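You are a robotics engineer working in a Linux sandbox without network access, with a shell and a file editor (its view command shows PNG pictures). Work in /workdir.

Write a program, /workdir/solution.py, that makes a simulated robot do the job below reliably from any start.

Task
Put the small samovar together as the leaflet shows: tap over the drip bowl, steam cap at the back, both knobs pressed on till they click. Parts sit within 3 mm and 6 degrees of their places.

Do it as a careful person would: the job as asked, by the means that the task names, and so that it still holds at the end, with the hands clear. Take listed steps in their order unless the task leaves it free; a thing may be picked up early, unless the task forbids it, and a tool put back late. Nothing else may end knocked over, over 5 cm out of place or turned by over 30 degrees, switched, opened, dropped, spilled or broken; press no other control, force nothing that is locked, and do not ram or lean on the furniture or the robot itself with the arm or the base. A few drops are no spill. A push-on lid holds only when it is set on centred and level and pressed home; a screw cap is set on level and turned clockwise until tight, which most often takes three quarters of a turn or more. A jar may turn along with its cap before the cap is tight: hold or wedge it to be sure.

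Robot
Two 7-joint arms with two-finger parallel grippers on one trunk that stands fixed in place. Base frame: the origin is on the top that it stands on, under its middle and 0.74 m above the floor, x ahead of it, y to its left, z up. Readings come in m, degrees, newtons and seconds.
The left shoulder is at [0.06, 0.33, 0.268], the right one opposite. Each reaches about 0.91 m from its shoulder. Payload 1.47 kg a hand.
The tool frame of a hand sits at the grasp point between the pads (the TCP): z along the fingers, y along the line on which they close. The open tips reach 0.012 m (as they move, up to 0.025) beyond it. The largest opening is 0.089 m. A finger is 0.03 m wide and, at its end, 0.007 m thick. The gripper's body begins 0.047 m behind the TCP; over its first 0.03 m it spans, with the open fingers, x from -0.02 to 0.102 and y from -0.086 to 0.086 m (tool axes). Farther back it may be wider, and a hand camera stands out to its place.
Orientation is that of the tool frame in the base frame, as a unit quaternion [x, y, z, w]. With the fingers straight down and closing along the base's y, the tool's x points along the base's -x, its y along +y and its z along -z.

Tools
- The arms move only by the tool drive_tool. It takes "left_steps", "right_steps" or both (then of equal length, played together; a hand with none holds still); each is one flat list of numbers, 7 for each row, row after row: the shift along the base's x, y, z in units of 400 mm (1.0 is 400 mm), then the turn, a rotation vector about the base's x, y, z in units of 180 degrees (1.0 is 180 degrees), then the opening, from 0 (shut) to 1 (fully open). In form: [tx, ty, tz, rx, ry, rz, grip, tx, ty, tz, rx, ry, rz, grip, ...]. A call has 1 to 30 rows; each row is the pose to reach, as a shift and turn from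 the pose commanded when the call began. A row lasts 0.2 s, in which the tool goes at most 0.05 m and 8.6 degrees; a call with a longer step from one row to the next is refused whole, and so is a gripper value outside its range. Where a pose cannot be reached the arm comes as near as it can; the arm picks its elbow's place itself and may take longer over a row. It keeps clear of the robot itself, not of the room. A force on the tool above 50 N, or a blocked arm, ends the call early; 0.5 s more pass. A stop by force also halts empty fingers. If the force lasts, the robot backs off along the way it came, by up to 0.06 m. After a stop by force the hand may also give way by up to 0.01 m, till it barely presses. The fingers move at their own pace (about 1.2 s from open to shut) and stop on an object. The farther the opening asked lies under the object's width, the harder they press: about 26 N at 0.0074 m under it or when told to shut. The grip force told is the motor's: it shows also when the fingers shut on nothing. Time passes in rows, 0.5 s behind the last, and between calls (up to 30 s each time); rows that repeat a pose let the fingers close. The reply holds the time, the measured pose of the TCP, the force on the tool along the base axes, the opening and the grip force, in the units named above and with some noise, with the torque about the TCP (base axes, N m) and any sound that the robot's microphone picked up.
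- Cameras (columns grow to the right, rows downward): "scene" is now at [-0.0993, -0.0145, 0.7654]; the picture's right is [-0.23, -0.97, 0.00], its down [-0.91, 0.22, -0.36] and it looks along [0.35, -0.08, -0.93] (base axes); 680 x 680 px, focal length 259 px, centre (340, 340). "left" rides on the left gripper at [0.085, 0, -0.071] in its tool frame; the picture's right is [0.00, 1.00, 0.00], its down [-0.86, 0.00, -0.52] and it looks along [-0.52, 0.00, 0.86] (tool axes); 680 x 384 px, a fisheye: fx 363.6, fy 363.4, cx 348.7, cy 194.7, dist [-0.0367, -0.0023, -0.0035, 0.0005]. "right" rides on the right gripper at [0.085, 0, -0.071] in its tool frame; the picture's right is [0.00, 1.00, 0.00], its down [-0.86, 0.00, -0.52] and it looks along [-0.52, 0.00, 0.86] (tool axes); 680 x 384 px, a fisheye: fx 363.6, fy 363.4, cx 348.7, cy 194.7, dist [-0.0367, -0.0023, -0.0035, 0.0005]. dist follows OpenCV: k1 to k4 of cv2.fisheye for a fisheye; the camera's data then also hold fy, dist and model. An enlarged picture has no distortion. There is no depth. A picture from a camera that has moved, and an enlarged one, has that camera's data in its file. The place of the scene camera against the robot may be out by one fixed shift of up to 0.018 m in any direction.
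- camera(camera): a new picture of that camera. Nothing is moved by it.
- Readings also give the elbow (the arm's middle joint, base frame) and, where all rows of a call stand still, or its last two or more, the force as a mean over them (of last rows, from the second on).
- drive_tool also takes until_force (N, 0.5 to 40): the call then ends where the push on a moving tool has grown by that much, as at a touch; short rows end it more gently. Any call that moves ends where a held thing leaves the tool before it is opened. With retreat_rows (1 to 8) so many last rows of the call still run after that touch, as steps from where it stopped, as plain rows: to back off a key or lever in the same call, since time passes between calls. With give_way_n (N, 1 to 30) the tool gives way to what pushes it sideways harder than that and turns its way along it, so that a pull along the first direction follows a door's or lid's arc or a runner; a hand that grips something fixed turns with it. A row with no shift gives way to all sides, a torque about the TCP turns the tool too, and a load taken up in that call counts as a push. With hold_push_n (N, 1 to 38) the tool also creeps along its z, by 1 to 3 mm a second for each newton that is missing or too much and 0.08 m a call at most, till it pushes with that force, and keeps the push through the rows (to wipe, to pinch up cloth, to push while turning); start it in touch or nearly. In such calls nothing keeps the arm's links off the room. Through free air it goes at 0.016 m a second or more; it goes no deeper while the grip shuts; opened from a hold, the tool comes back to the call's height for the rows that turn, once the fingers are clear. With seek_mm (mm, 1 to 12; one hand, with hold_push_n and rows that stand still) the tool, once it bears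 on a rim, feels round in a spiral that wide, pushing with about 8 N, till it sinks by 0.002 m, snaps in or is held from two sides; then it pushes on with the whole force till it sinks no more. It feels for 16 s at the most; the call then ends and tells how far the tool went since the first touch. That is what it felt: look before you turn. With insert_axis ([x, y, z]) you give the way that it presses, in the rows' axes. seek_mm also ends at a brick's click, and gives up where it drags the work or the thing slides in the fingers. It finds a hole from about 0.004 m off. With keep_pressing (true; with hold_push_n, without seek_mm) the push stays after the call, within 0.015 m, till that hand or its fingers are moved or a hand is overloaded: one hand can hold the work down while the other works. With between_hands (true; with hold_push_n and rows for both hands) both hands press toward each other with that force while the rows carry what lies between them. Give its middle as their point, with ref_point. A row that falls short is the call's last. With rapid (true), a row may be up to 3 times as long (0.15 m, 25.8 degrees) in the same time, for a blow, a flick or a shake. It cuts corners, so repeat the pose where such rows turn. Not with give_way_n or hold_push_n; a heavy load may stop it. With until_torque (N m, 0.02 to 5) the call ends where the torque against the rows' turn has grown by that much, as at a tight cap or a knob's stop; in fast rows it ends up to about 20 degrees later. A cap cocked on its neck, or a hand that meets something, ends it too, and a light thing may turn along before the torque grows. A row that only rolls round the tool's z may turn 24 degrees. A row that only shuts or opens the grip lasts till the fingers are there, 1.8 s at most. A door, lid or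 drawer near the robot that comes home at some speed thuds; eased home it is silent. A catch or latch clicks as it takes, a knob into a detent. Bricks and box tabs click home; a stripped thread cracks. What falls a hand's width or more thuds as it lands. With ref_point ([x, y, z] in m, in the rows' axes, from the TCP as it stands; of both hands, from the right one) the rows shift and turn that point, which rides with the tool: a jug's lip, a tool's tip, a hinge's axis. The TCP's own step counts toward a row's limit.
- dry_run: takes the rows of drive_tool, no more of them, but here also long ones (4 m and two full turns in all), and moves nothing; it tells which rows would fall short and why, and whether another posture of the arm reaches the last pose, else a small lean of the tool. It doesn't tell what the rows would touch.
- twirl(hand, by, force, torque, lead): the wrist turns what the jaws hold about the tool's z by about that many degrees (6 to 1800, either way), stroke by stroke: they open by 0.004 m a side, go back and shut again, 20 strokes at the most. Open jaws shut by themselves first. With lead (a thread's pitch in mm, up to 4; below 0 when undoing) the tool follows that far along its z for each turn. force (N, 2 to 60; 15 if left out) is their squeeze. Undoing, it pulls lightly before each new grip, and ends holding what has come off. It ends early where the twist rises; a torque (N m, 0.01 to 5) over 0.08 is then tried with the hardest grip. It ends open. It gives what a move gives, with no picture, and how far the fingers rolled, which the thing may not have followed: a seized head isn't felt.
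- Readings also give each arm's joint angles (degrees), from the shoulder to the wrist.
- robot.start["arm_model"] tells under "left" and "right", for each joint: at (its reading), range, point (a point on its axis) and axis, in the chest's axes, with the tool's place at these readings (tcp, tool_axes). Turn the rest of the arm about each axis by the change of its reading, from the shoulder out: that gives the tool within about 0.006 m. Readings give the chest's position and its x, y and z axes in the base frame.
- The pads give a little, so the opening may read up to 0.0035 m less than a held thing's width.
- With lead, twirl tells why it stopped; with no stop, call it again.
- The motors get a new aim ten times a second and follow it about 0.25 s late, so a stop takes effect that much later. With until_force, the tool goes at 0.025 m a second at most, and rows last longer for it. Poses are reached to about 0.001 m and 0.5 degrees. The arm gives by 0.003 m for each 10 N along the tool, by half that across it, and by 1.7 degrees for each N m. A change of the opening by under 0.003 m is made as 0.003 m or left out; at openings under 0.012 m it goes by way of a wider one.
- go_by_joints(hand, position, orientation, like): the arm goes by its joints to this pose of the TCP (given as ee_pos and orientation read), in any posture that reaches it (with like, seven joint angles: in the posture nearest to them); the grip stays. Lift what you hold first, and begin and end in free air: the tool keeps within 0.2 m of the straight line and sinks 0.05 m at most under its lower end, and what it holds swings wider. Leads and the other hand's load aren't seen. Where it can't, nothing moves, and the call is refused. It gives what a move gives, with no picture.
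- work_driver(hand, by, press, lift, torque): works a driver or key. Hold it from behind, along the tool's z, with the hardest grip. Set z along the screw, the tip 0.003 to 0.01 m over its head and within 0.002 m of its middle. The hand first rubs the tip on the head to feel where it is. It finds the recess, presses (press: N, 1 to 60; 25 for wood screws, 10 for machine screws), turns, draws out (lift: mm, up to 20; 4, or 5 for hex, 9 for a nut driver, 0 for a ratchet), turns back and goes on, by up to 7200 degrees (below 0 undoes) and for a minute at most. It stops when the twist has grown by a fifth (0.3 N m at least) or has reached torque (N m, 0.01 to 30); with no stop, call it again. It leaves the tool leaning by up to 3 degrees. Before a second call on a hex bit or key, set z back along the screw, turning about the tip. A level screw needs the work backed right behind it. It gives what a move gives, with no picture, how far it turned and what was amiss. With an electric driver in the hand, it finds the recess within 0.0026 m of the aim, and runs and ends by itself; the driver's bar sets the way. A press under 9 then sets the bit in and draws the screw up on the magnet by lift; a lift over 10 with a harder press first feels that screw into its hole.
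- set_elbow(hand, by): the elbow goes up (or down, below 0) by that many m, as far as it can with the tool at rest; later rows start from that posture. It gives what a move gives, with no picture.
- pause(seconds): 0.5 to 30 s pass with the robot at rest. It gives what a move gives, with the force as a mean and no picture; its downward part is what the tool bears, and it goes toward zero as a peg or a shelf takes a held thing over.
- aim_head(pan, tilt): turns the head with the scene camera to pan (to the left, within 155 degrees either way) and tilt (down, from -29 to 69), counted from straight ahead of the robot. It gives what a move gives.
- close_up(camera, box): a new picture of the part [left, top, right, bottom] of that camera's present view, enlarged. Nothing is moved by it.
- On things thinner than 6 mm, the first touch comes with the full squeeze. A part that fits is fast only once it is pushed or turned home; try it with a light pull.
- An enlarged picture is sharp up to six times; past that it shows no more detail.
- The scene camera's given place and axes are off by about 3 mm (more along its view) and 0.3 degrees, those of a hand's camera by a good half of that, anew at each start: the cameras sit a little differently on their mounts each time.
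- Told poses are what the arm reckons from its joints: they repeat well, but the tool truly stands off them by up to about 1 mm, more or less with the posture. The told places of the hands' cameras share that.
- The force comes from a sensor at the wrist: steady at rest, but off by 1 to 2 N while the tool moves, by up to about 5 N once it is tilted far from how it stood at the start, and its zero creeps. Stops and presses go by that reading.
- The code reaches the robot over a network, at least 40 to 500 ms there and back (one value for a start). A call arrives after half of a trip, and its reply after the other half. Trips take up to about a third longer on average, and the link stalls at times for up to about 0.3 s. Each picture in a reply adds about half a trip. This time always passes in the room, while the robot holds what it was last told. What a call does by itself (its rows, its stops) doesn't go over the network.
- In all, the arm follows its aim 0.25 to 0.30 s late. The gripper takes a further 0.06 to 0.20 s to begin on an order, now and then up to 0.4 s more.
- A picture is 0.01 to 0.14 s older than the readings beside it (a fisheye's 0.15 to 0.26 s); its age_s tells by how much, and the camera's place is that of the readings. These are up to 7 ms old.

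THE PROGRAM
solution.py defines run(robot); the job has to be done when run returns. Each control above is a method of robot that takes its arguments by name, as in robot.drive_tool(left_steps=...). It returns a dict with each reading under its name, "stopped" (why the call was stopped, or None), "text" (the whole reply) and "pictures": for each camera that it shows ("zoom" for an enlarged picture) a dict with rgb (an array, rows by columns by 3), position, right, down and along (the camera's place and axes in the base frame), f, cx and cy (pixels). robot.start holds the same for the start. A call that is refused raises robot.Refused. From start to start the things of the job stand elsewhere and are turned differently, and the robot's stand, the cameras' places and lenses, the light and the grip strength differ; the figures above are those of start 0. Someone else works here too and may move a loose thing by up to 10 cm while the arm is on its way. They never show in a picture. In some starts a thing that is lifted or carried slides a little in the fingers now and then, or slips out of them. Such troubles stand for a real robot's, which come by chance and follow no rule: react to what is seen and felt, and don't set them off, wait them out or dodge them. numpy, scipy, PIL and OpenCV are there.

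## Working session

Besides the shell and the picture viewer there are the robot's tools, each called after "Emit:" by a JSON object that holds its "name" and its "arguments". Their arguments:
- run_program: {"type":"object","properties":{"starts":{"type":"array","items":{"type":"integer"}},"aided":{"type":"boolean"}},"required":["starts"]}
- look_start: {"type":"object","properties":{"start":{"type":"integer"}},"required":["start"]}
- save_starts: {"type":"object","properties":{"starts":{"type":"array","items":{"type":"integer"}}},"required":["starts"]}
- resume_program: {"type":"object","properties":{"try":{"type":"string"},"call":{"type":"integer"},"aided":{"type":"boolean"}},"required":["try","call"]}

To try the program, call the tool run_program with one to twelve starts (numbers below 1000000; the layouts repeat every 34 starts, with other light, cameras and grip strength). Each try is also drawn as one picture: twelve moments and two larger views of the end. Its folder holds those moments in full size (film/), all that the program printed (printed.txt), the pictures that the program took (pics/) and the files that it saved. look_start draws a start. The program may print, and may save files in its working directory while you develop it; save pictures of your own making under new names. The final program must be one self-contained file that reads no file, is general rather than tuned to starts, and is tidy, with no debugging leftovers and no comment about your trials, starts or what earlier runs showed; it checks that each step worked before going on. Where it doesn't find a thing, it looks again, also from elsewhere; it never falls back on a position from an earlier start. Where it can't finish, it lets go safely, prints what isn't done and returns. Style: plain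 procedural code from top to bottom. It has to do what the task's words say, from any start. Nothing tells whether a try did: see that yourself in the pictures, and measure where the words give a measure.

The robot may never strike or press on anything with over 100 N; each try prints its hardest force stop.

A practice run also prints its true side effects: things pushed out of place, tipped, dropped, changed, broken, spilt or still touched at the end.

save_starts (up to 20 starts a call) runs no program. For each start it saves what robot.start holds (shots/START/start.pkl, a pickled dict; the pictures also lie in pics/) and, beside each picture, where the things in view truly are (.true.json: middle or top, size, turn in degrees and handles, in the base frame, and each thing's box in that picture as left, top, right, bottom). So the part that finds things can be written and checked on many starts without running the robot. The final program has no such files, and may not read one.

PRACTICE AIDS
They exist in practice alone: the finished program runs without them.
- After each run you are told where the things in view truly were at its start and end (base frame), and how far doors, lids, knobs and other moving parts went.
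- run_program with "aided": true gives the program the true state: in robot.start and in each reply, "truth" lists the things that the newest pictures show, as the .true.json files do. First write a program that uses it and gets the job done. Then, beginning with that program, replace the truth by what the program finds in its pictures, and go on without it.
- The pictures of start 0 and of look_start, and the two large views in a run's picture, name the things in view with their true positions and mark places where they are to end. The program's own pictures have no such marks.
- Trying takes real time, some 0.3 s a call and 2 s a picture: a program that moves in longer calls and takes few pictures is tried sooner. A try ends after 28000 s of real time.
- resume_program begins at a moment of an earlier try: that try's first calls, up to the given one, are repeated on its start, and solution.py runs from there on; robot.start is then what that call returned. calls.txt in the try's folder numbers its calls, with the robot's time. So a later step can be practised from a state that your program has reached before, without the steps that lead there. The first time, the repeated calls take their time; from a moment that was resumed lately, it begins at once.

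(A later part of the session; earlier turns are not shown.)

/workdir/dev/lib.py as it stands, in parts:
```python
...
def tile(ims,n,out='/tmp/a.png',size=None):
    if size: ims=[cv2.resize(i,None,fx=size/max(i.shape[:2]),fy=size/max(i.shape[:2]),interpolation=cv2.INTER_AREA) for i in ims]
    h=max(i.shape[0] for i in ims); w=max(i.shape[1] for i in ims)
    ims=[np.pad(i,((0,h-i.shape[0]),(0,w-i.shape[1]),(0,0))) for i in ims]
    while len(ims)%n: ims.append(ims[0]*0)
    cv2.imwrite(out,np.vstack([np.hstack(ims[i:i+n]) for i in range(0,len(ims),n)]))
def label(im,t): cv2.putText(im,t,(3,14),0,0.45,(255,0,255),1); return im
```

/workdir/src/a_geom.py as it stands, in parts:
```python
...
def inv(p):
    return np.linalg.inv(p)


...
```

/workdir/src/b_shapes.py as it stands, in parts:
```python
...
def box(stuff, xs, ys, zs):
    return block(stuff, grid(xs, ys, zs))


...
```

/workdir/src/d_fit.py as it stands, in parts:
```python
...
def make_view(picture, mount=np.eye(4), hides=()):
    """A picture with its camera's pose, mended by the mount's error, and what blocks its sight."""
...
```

View /tmp/a.png

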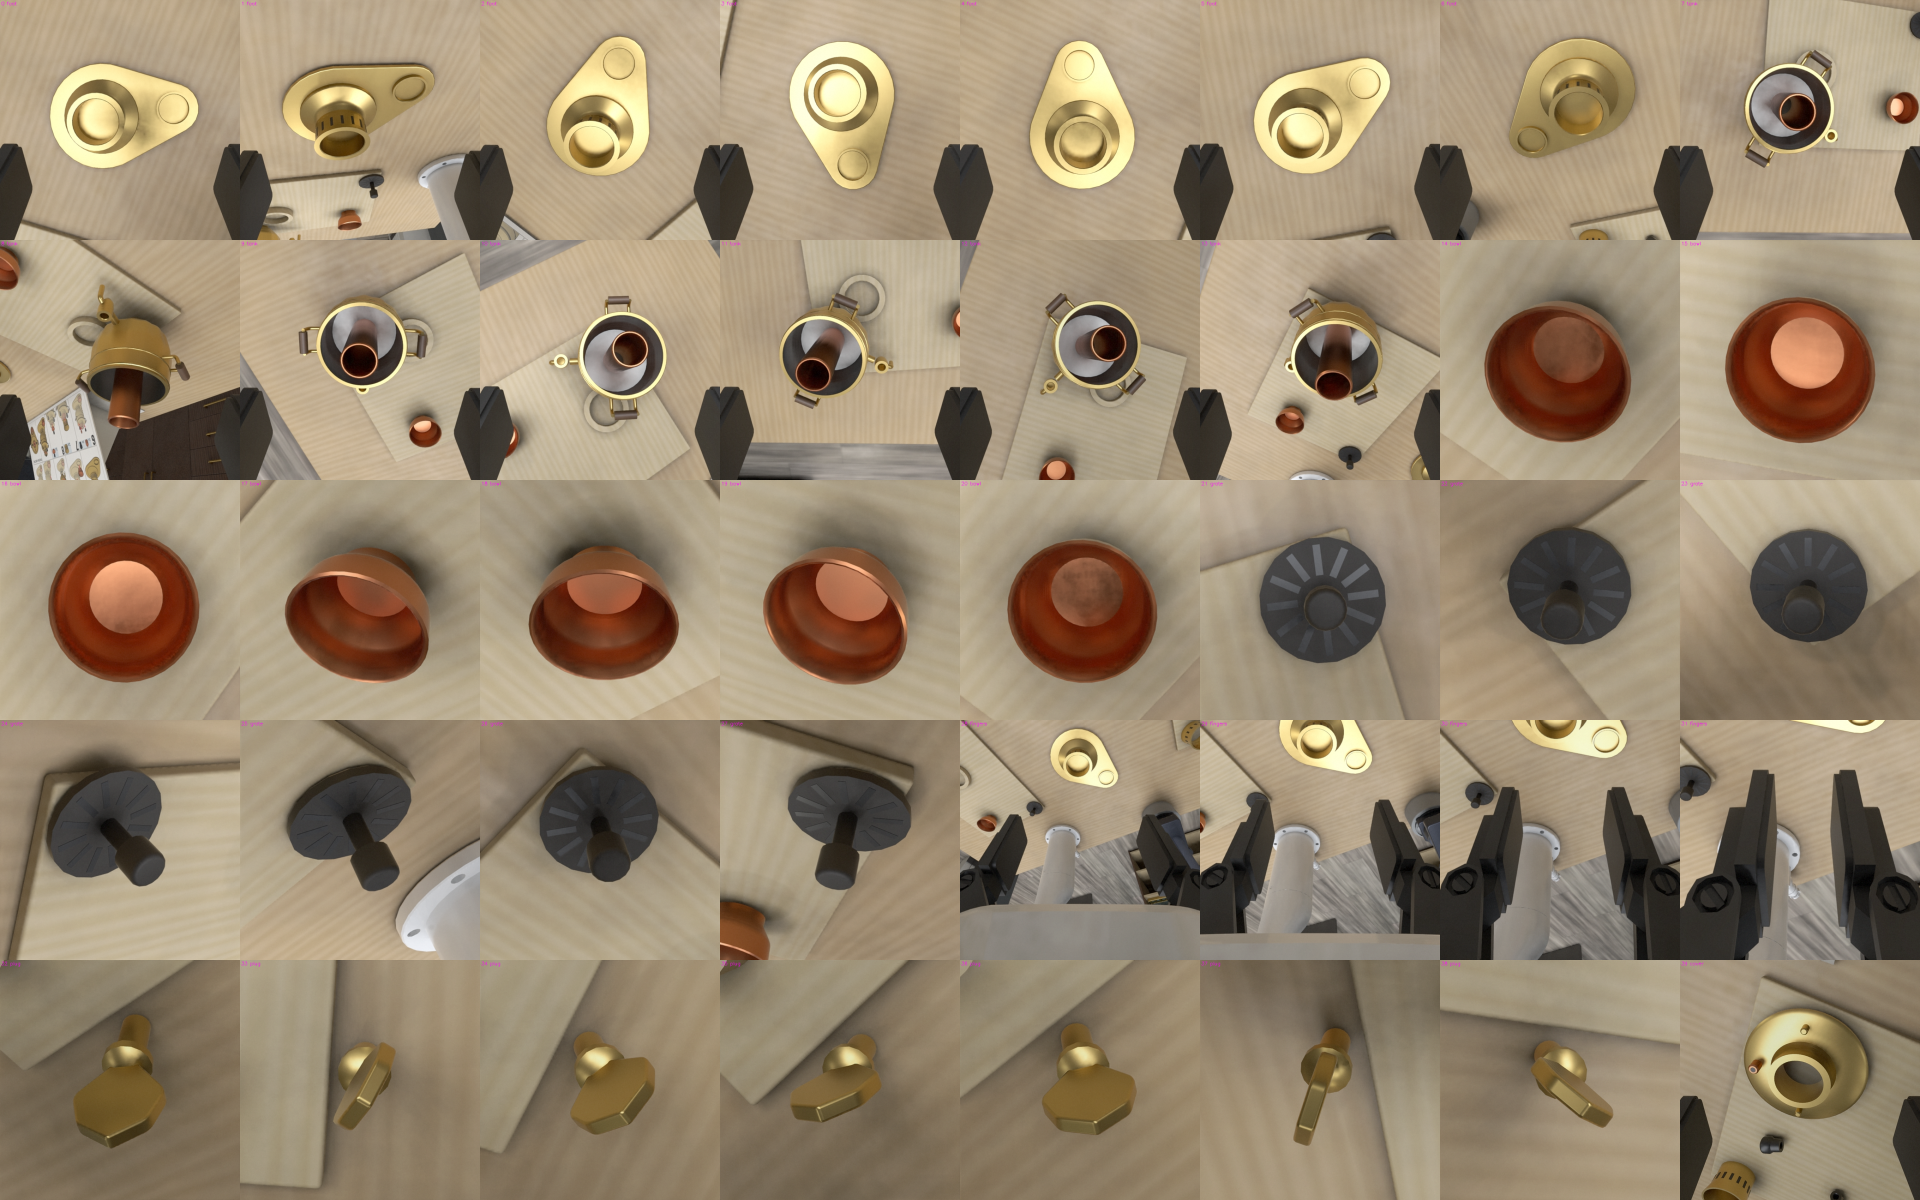

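View /tmp/b.png

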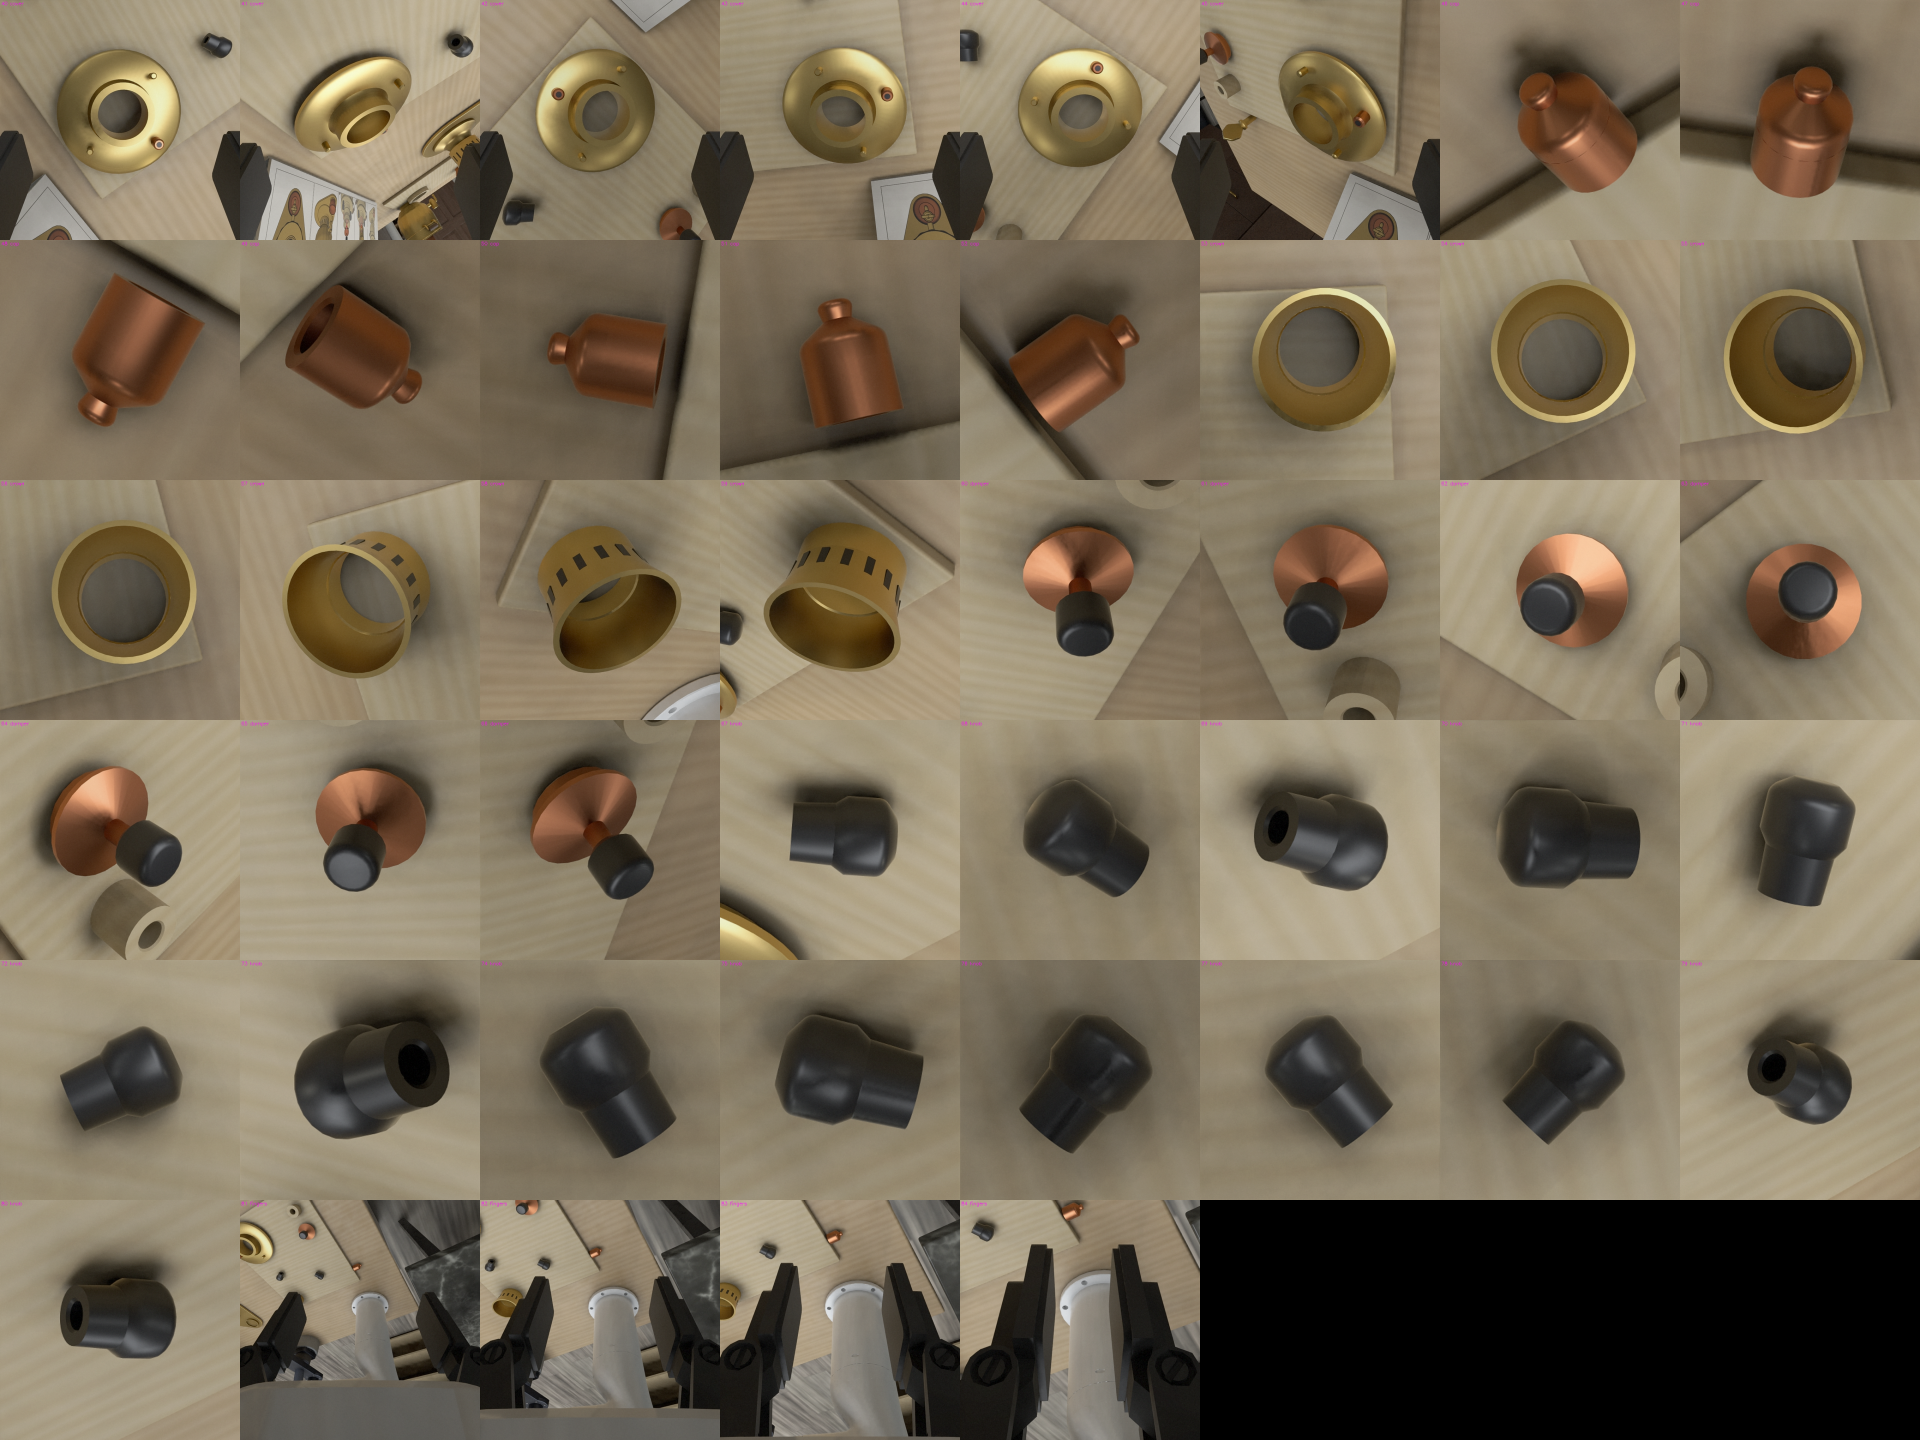

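```bash
cd /workdir/dev; cat > t2.py <<'E'
from lib import *
D=pickle.load(open('../runs/009_start11/views.pkl','rb'))
E=pickle.load(open('../runs/009_start5/views.pkl','rb'))
def g(d,box=None):
    im=(255*(d['pic']['rgb'][:,:,::-1]/255.)**0.75).astype(np.uint8)
    if box: im=cv2.resize(im[box[1]:box[3],box[0]:box[2]],(640,640),interpolation=cv2.INTER_CUBIC)
    return cv2.resize(im,(640,640))
tile([g(D[8],(170,100,620,550)),g(D[10],(170,130,570,530)),g(D[11],(130,130,530,530)),g(D[1],(100,80,580,560)),g(D[41],(120,100,520,500)),g(D[39],(160,90,560,490))],3)
tile([label(g(d),f"{i} {d['tag']}") for i,d in enumerate(E) if d['tag'] in('tank','foot','cover','plug')],7,'/tmp/b.png',size=270)
E
python3 t2.py
```

```text
(no output)
```

View /tmp/a.png

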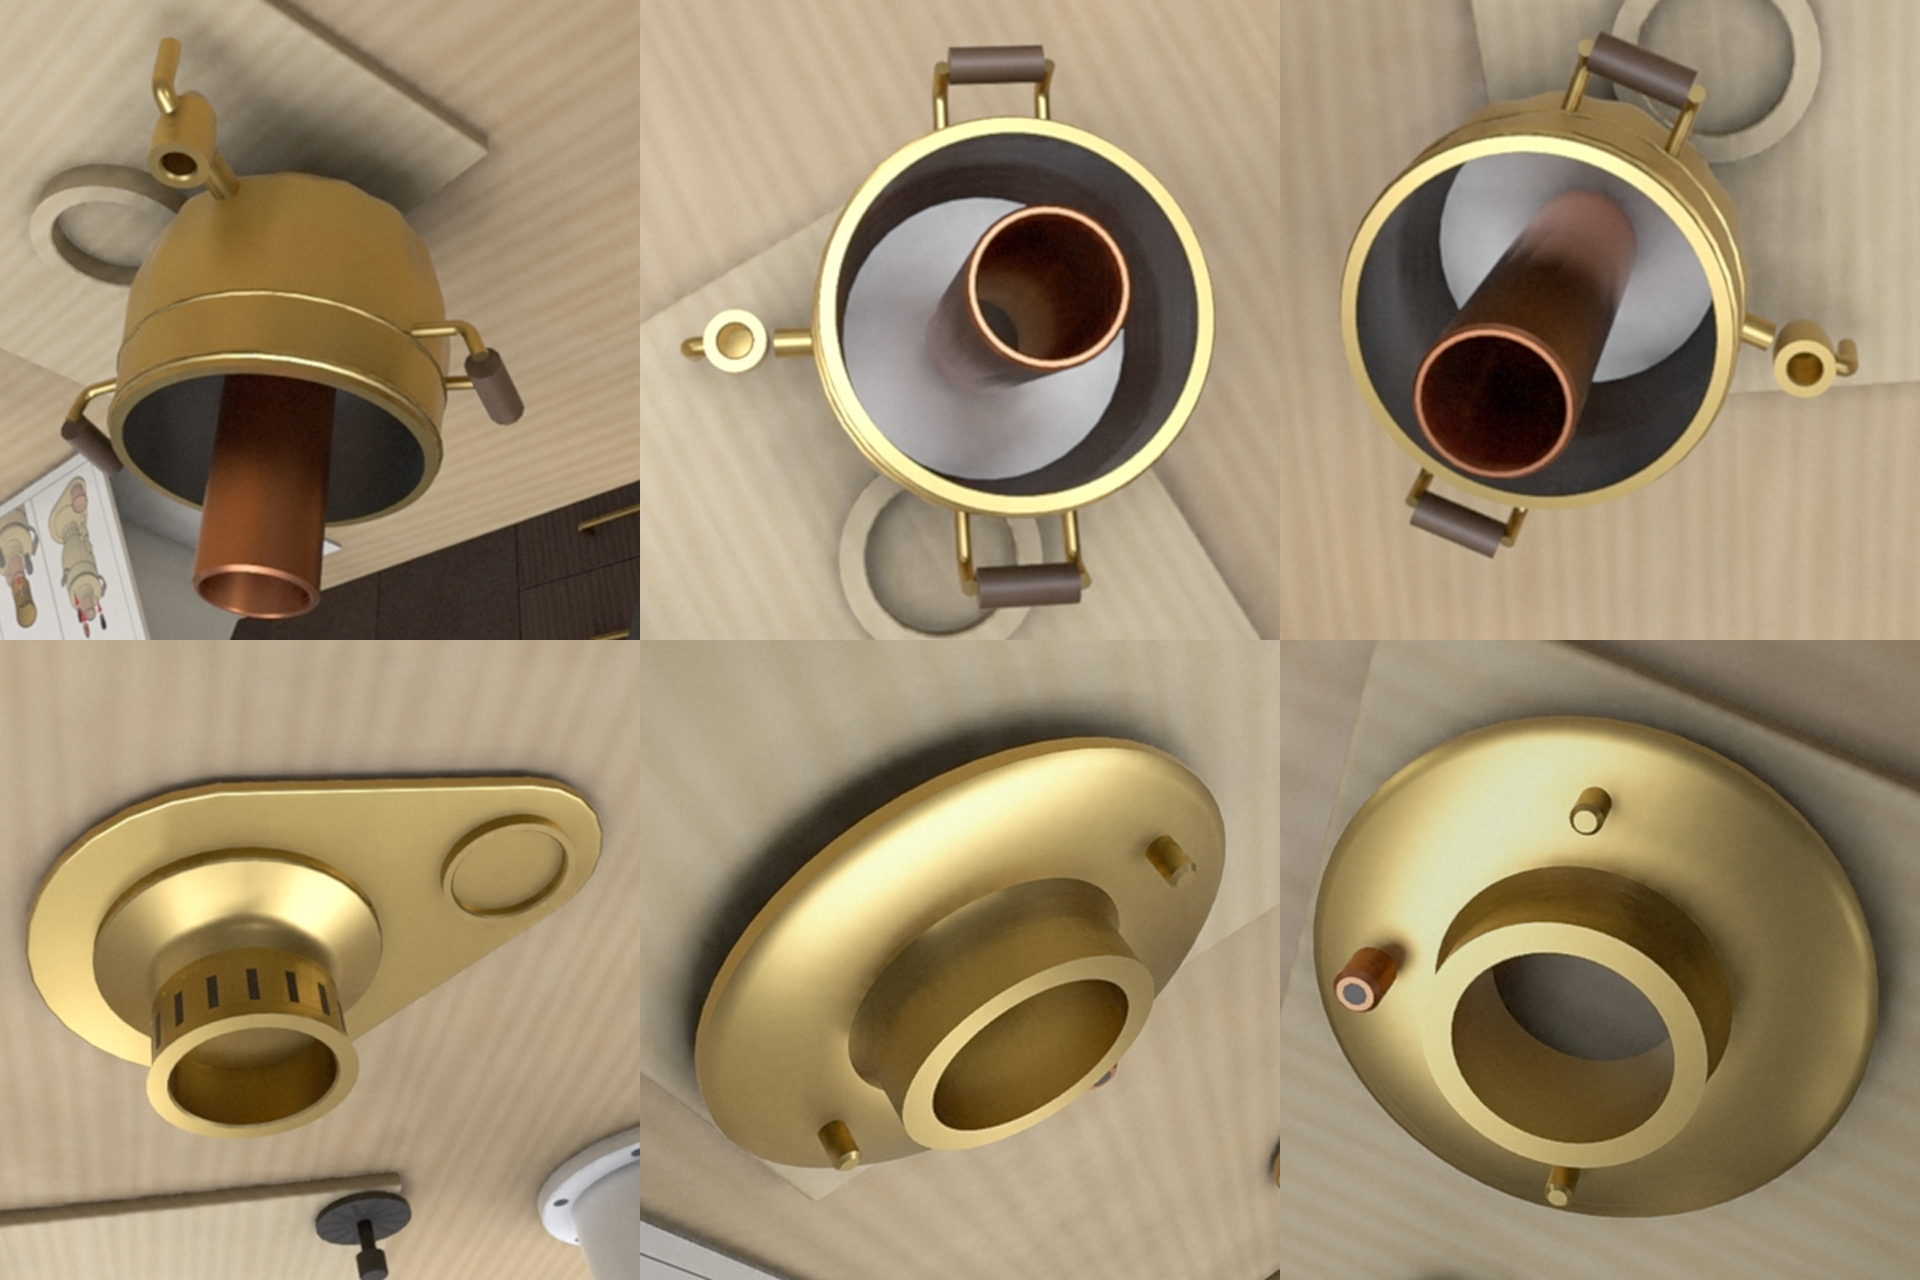

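View /tmp/b.png

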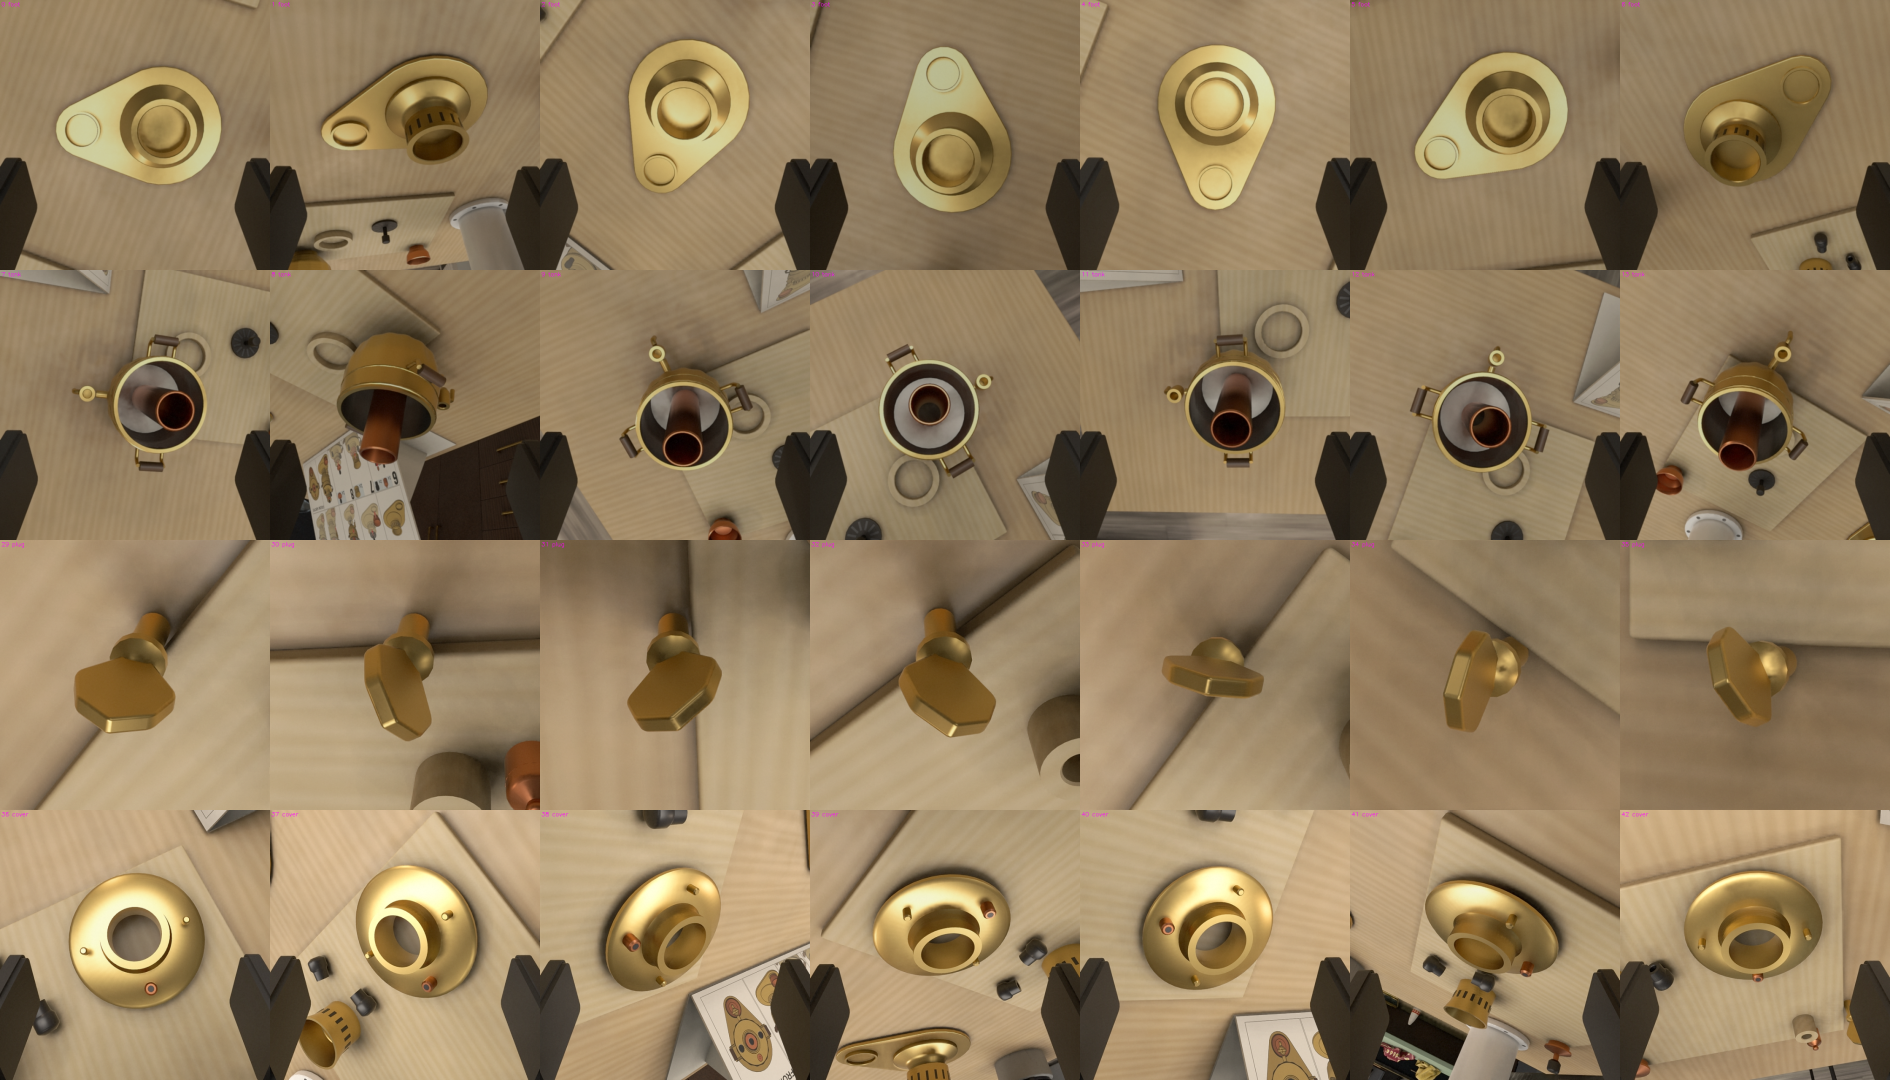

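```bash
cd /workdir/dev; cat > t2.py <<'E'
from lib import *
D=pickle.load(open('../runs/009_start11/views.pkl','rb'))
def g(d):
    return (255*(d['pic']['rgb'][:,:,::-1]/255.)**0.45).astype(np.uint8)
F=[d for d in D if d['tag']=='fingers']
for d in F: print(d['width'],{k:v for k,v in d['pic'].items() if k in('f','cx','cy')}, (inv(d['tool'])@make_view(d['pic'])['camera'])[:3,3])
tile([g(F[4]),g(F[5]),g(F[6]),g(F[7])],2)
E
python3 t2.py
```

```text
0.0888 {'f': 415.7, 'cx': 341.4, 'cy': 190.9} [ 0.0855  0.0005 -0.0702]
0.06 {'f': 570.7, 'cx': 341.5, 'cy': 150.4} [ 0.0855  0.0005 -0.0702]
0.04 {'f': 733.1, 'cx': 341.8, 'cy': 105.8} [ 0.0855  0.0005 -0.0702]
0.02 {'f': 986.4, 'cx': 342.3, 'cy': 34.2} [ 0.0855  0.0005 -0.0702]
0.0888 {'f': 415.7, 'cx': 341.4, 'cy': 190.9} [ 0.0854  0.     -0.0704]
0.06 {'f': 570.7, 'cx': 341.5, 'cy': 150.4} [ 0.0854  0.     -0.0704]
0.04 {'f': 733.1, 'cx': 341.8, 'cy': 105.8} [ 0.0855 -0.     -0.0704]
0.02 {'f': 986.4, 'cx': 342.3, 'cy': 34.2} [ 0.0854  0.     -0.0704]
```

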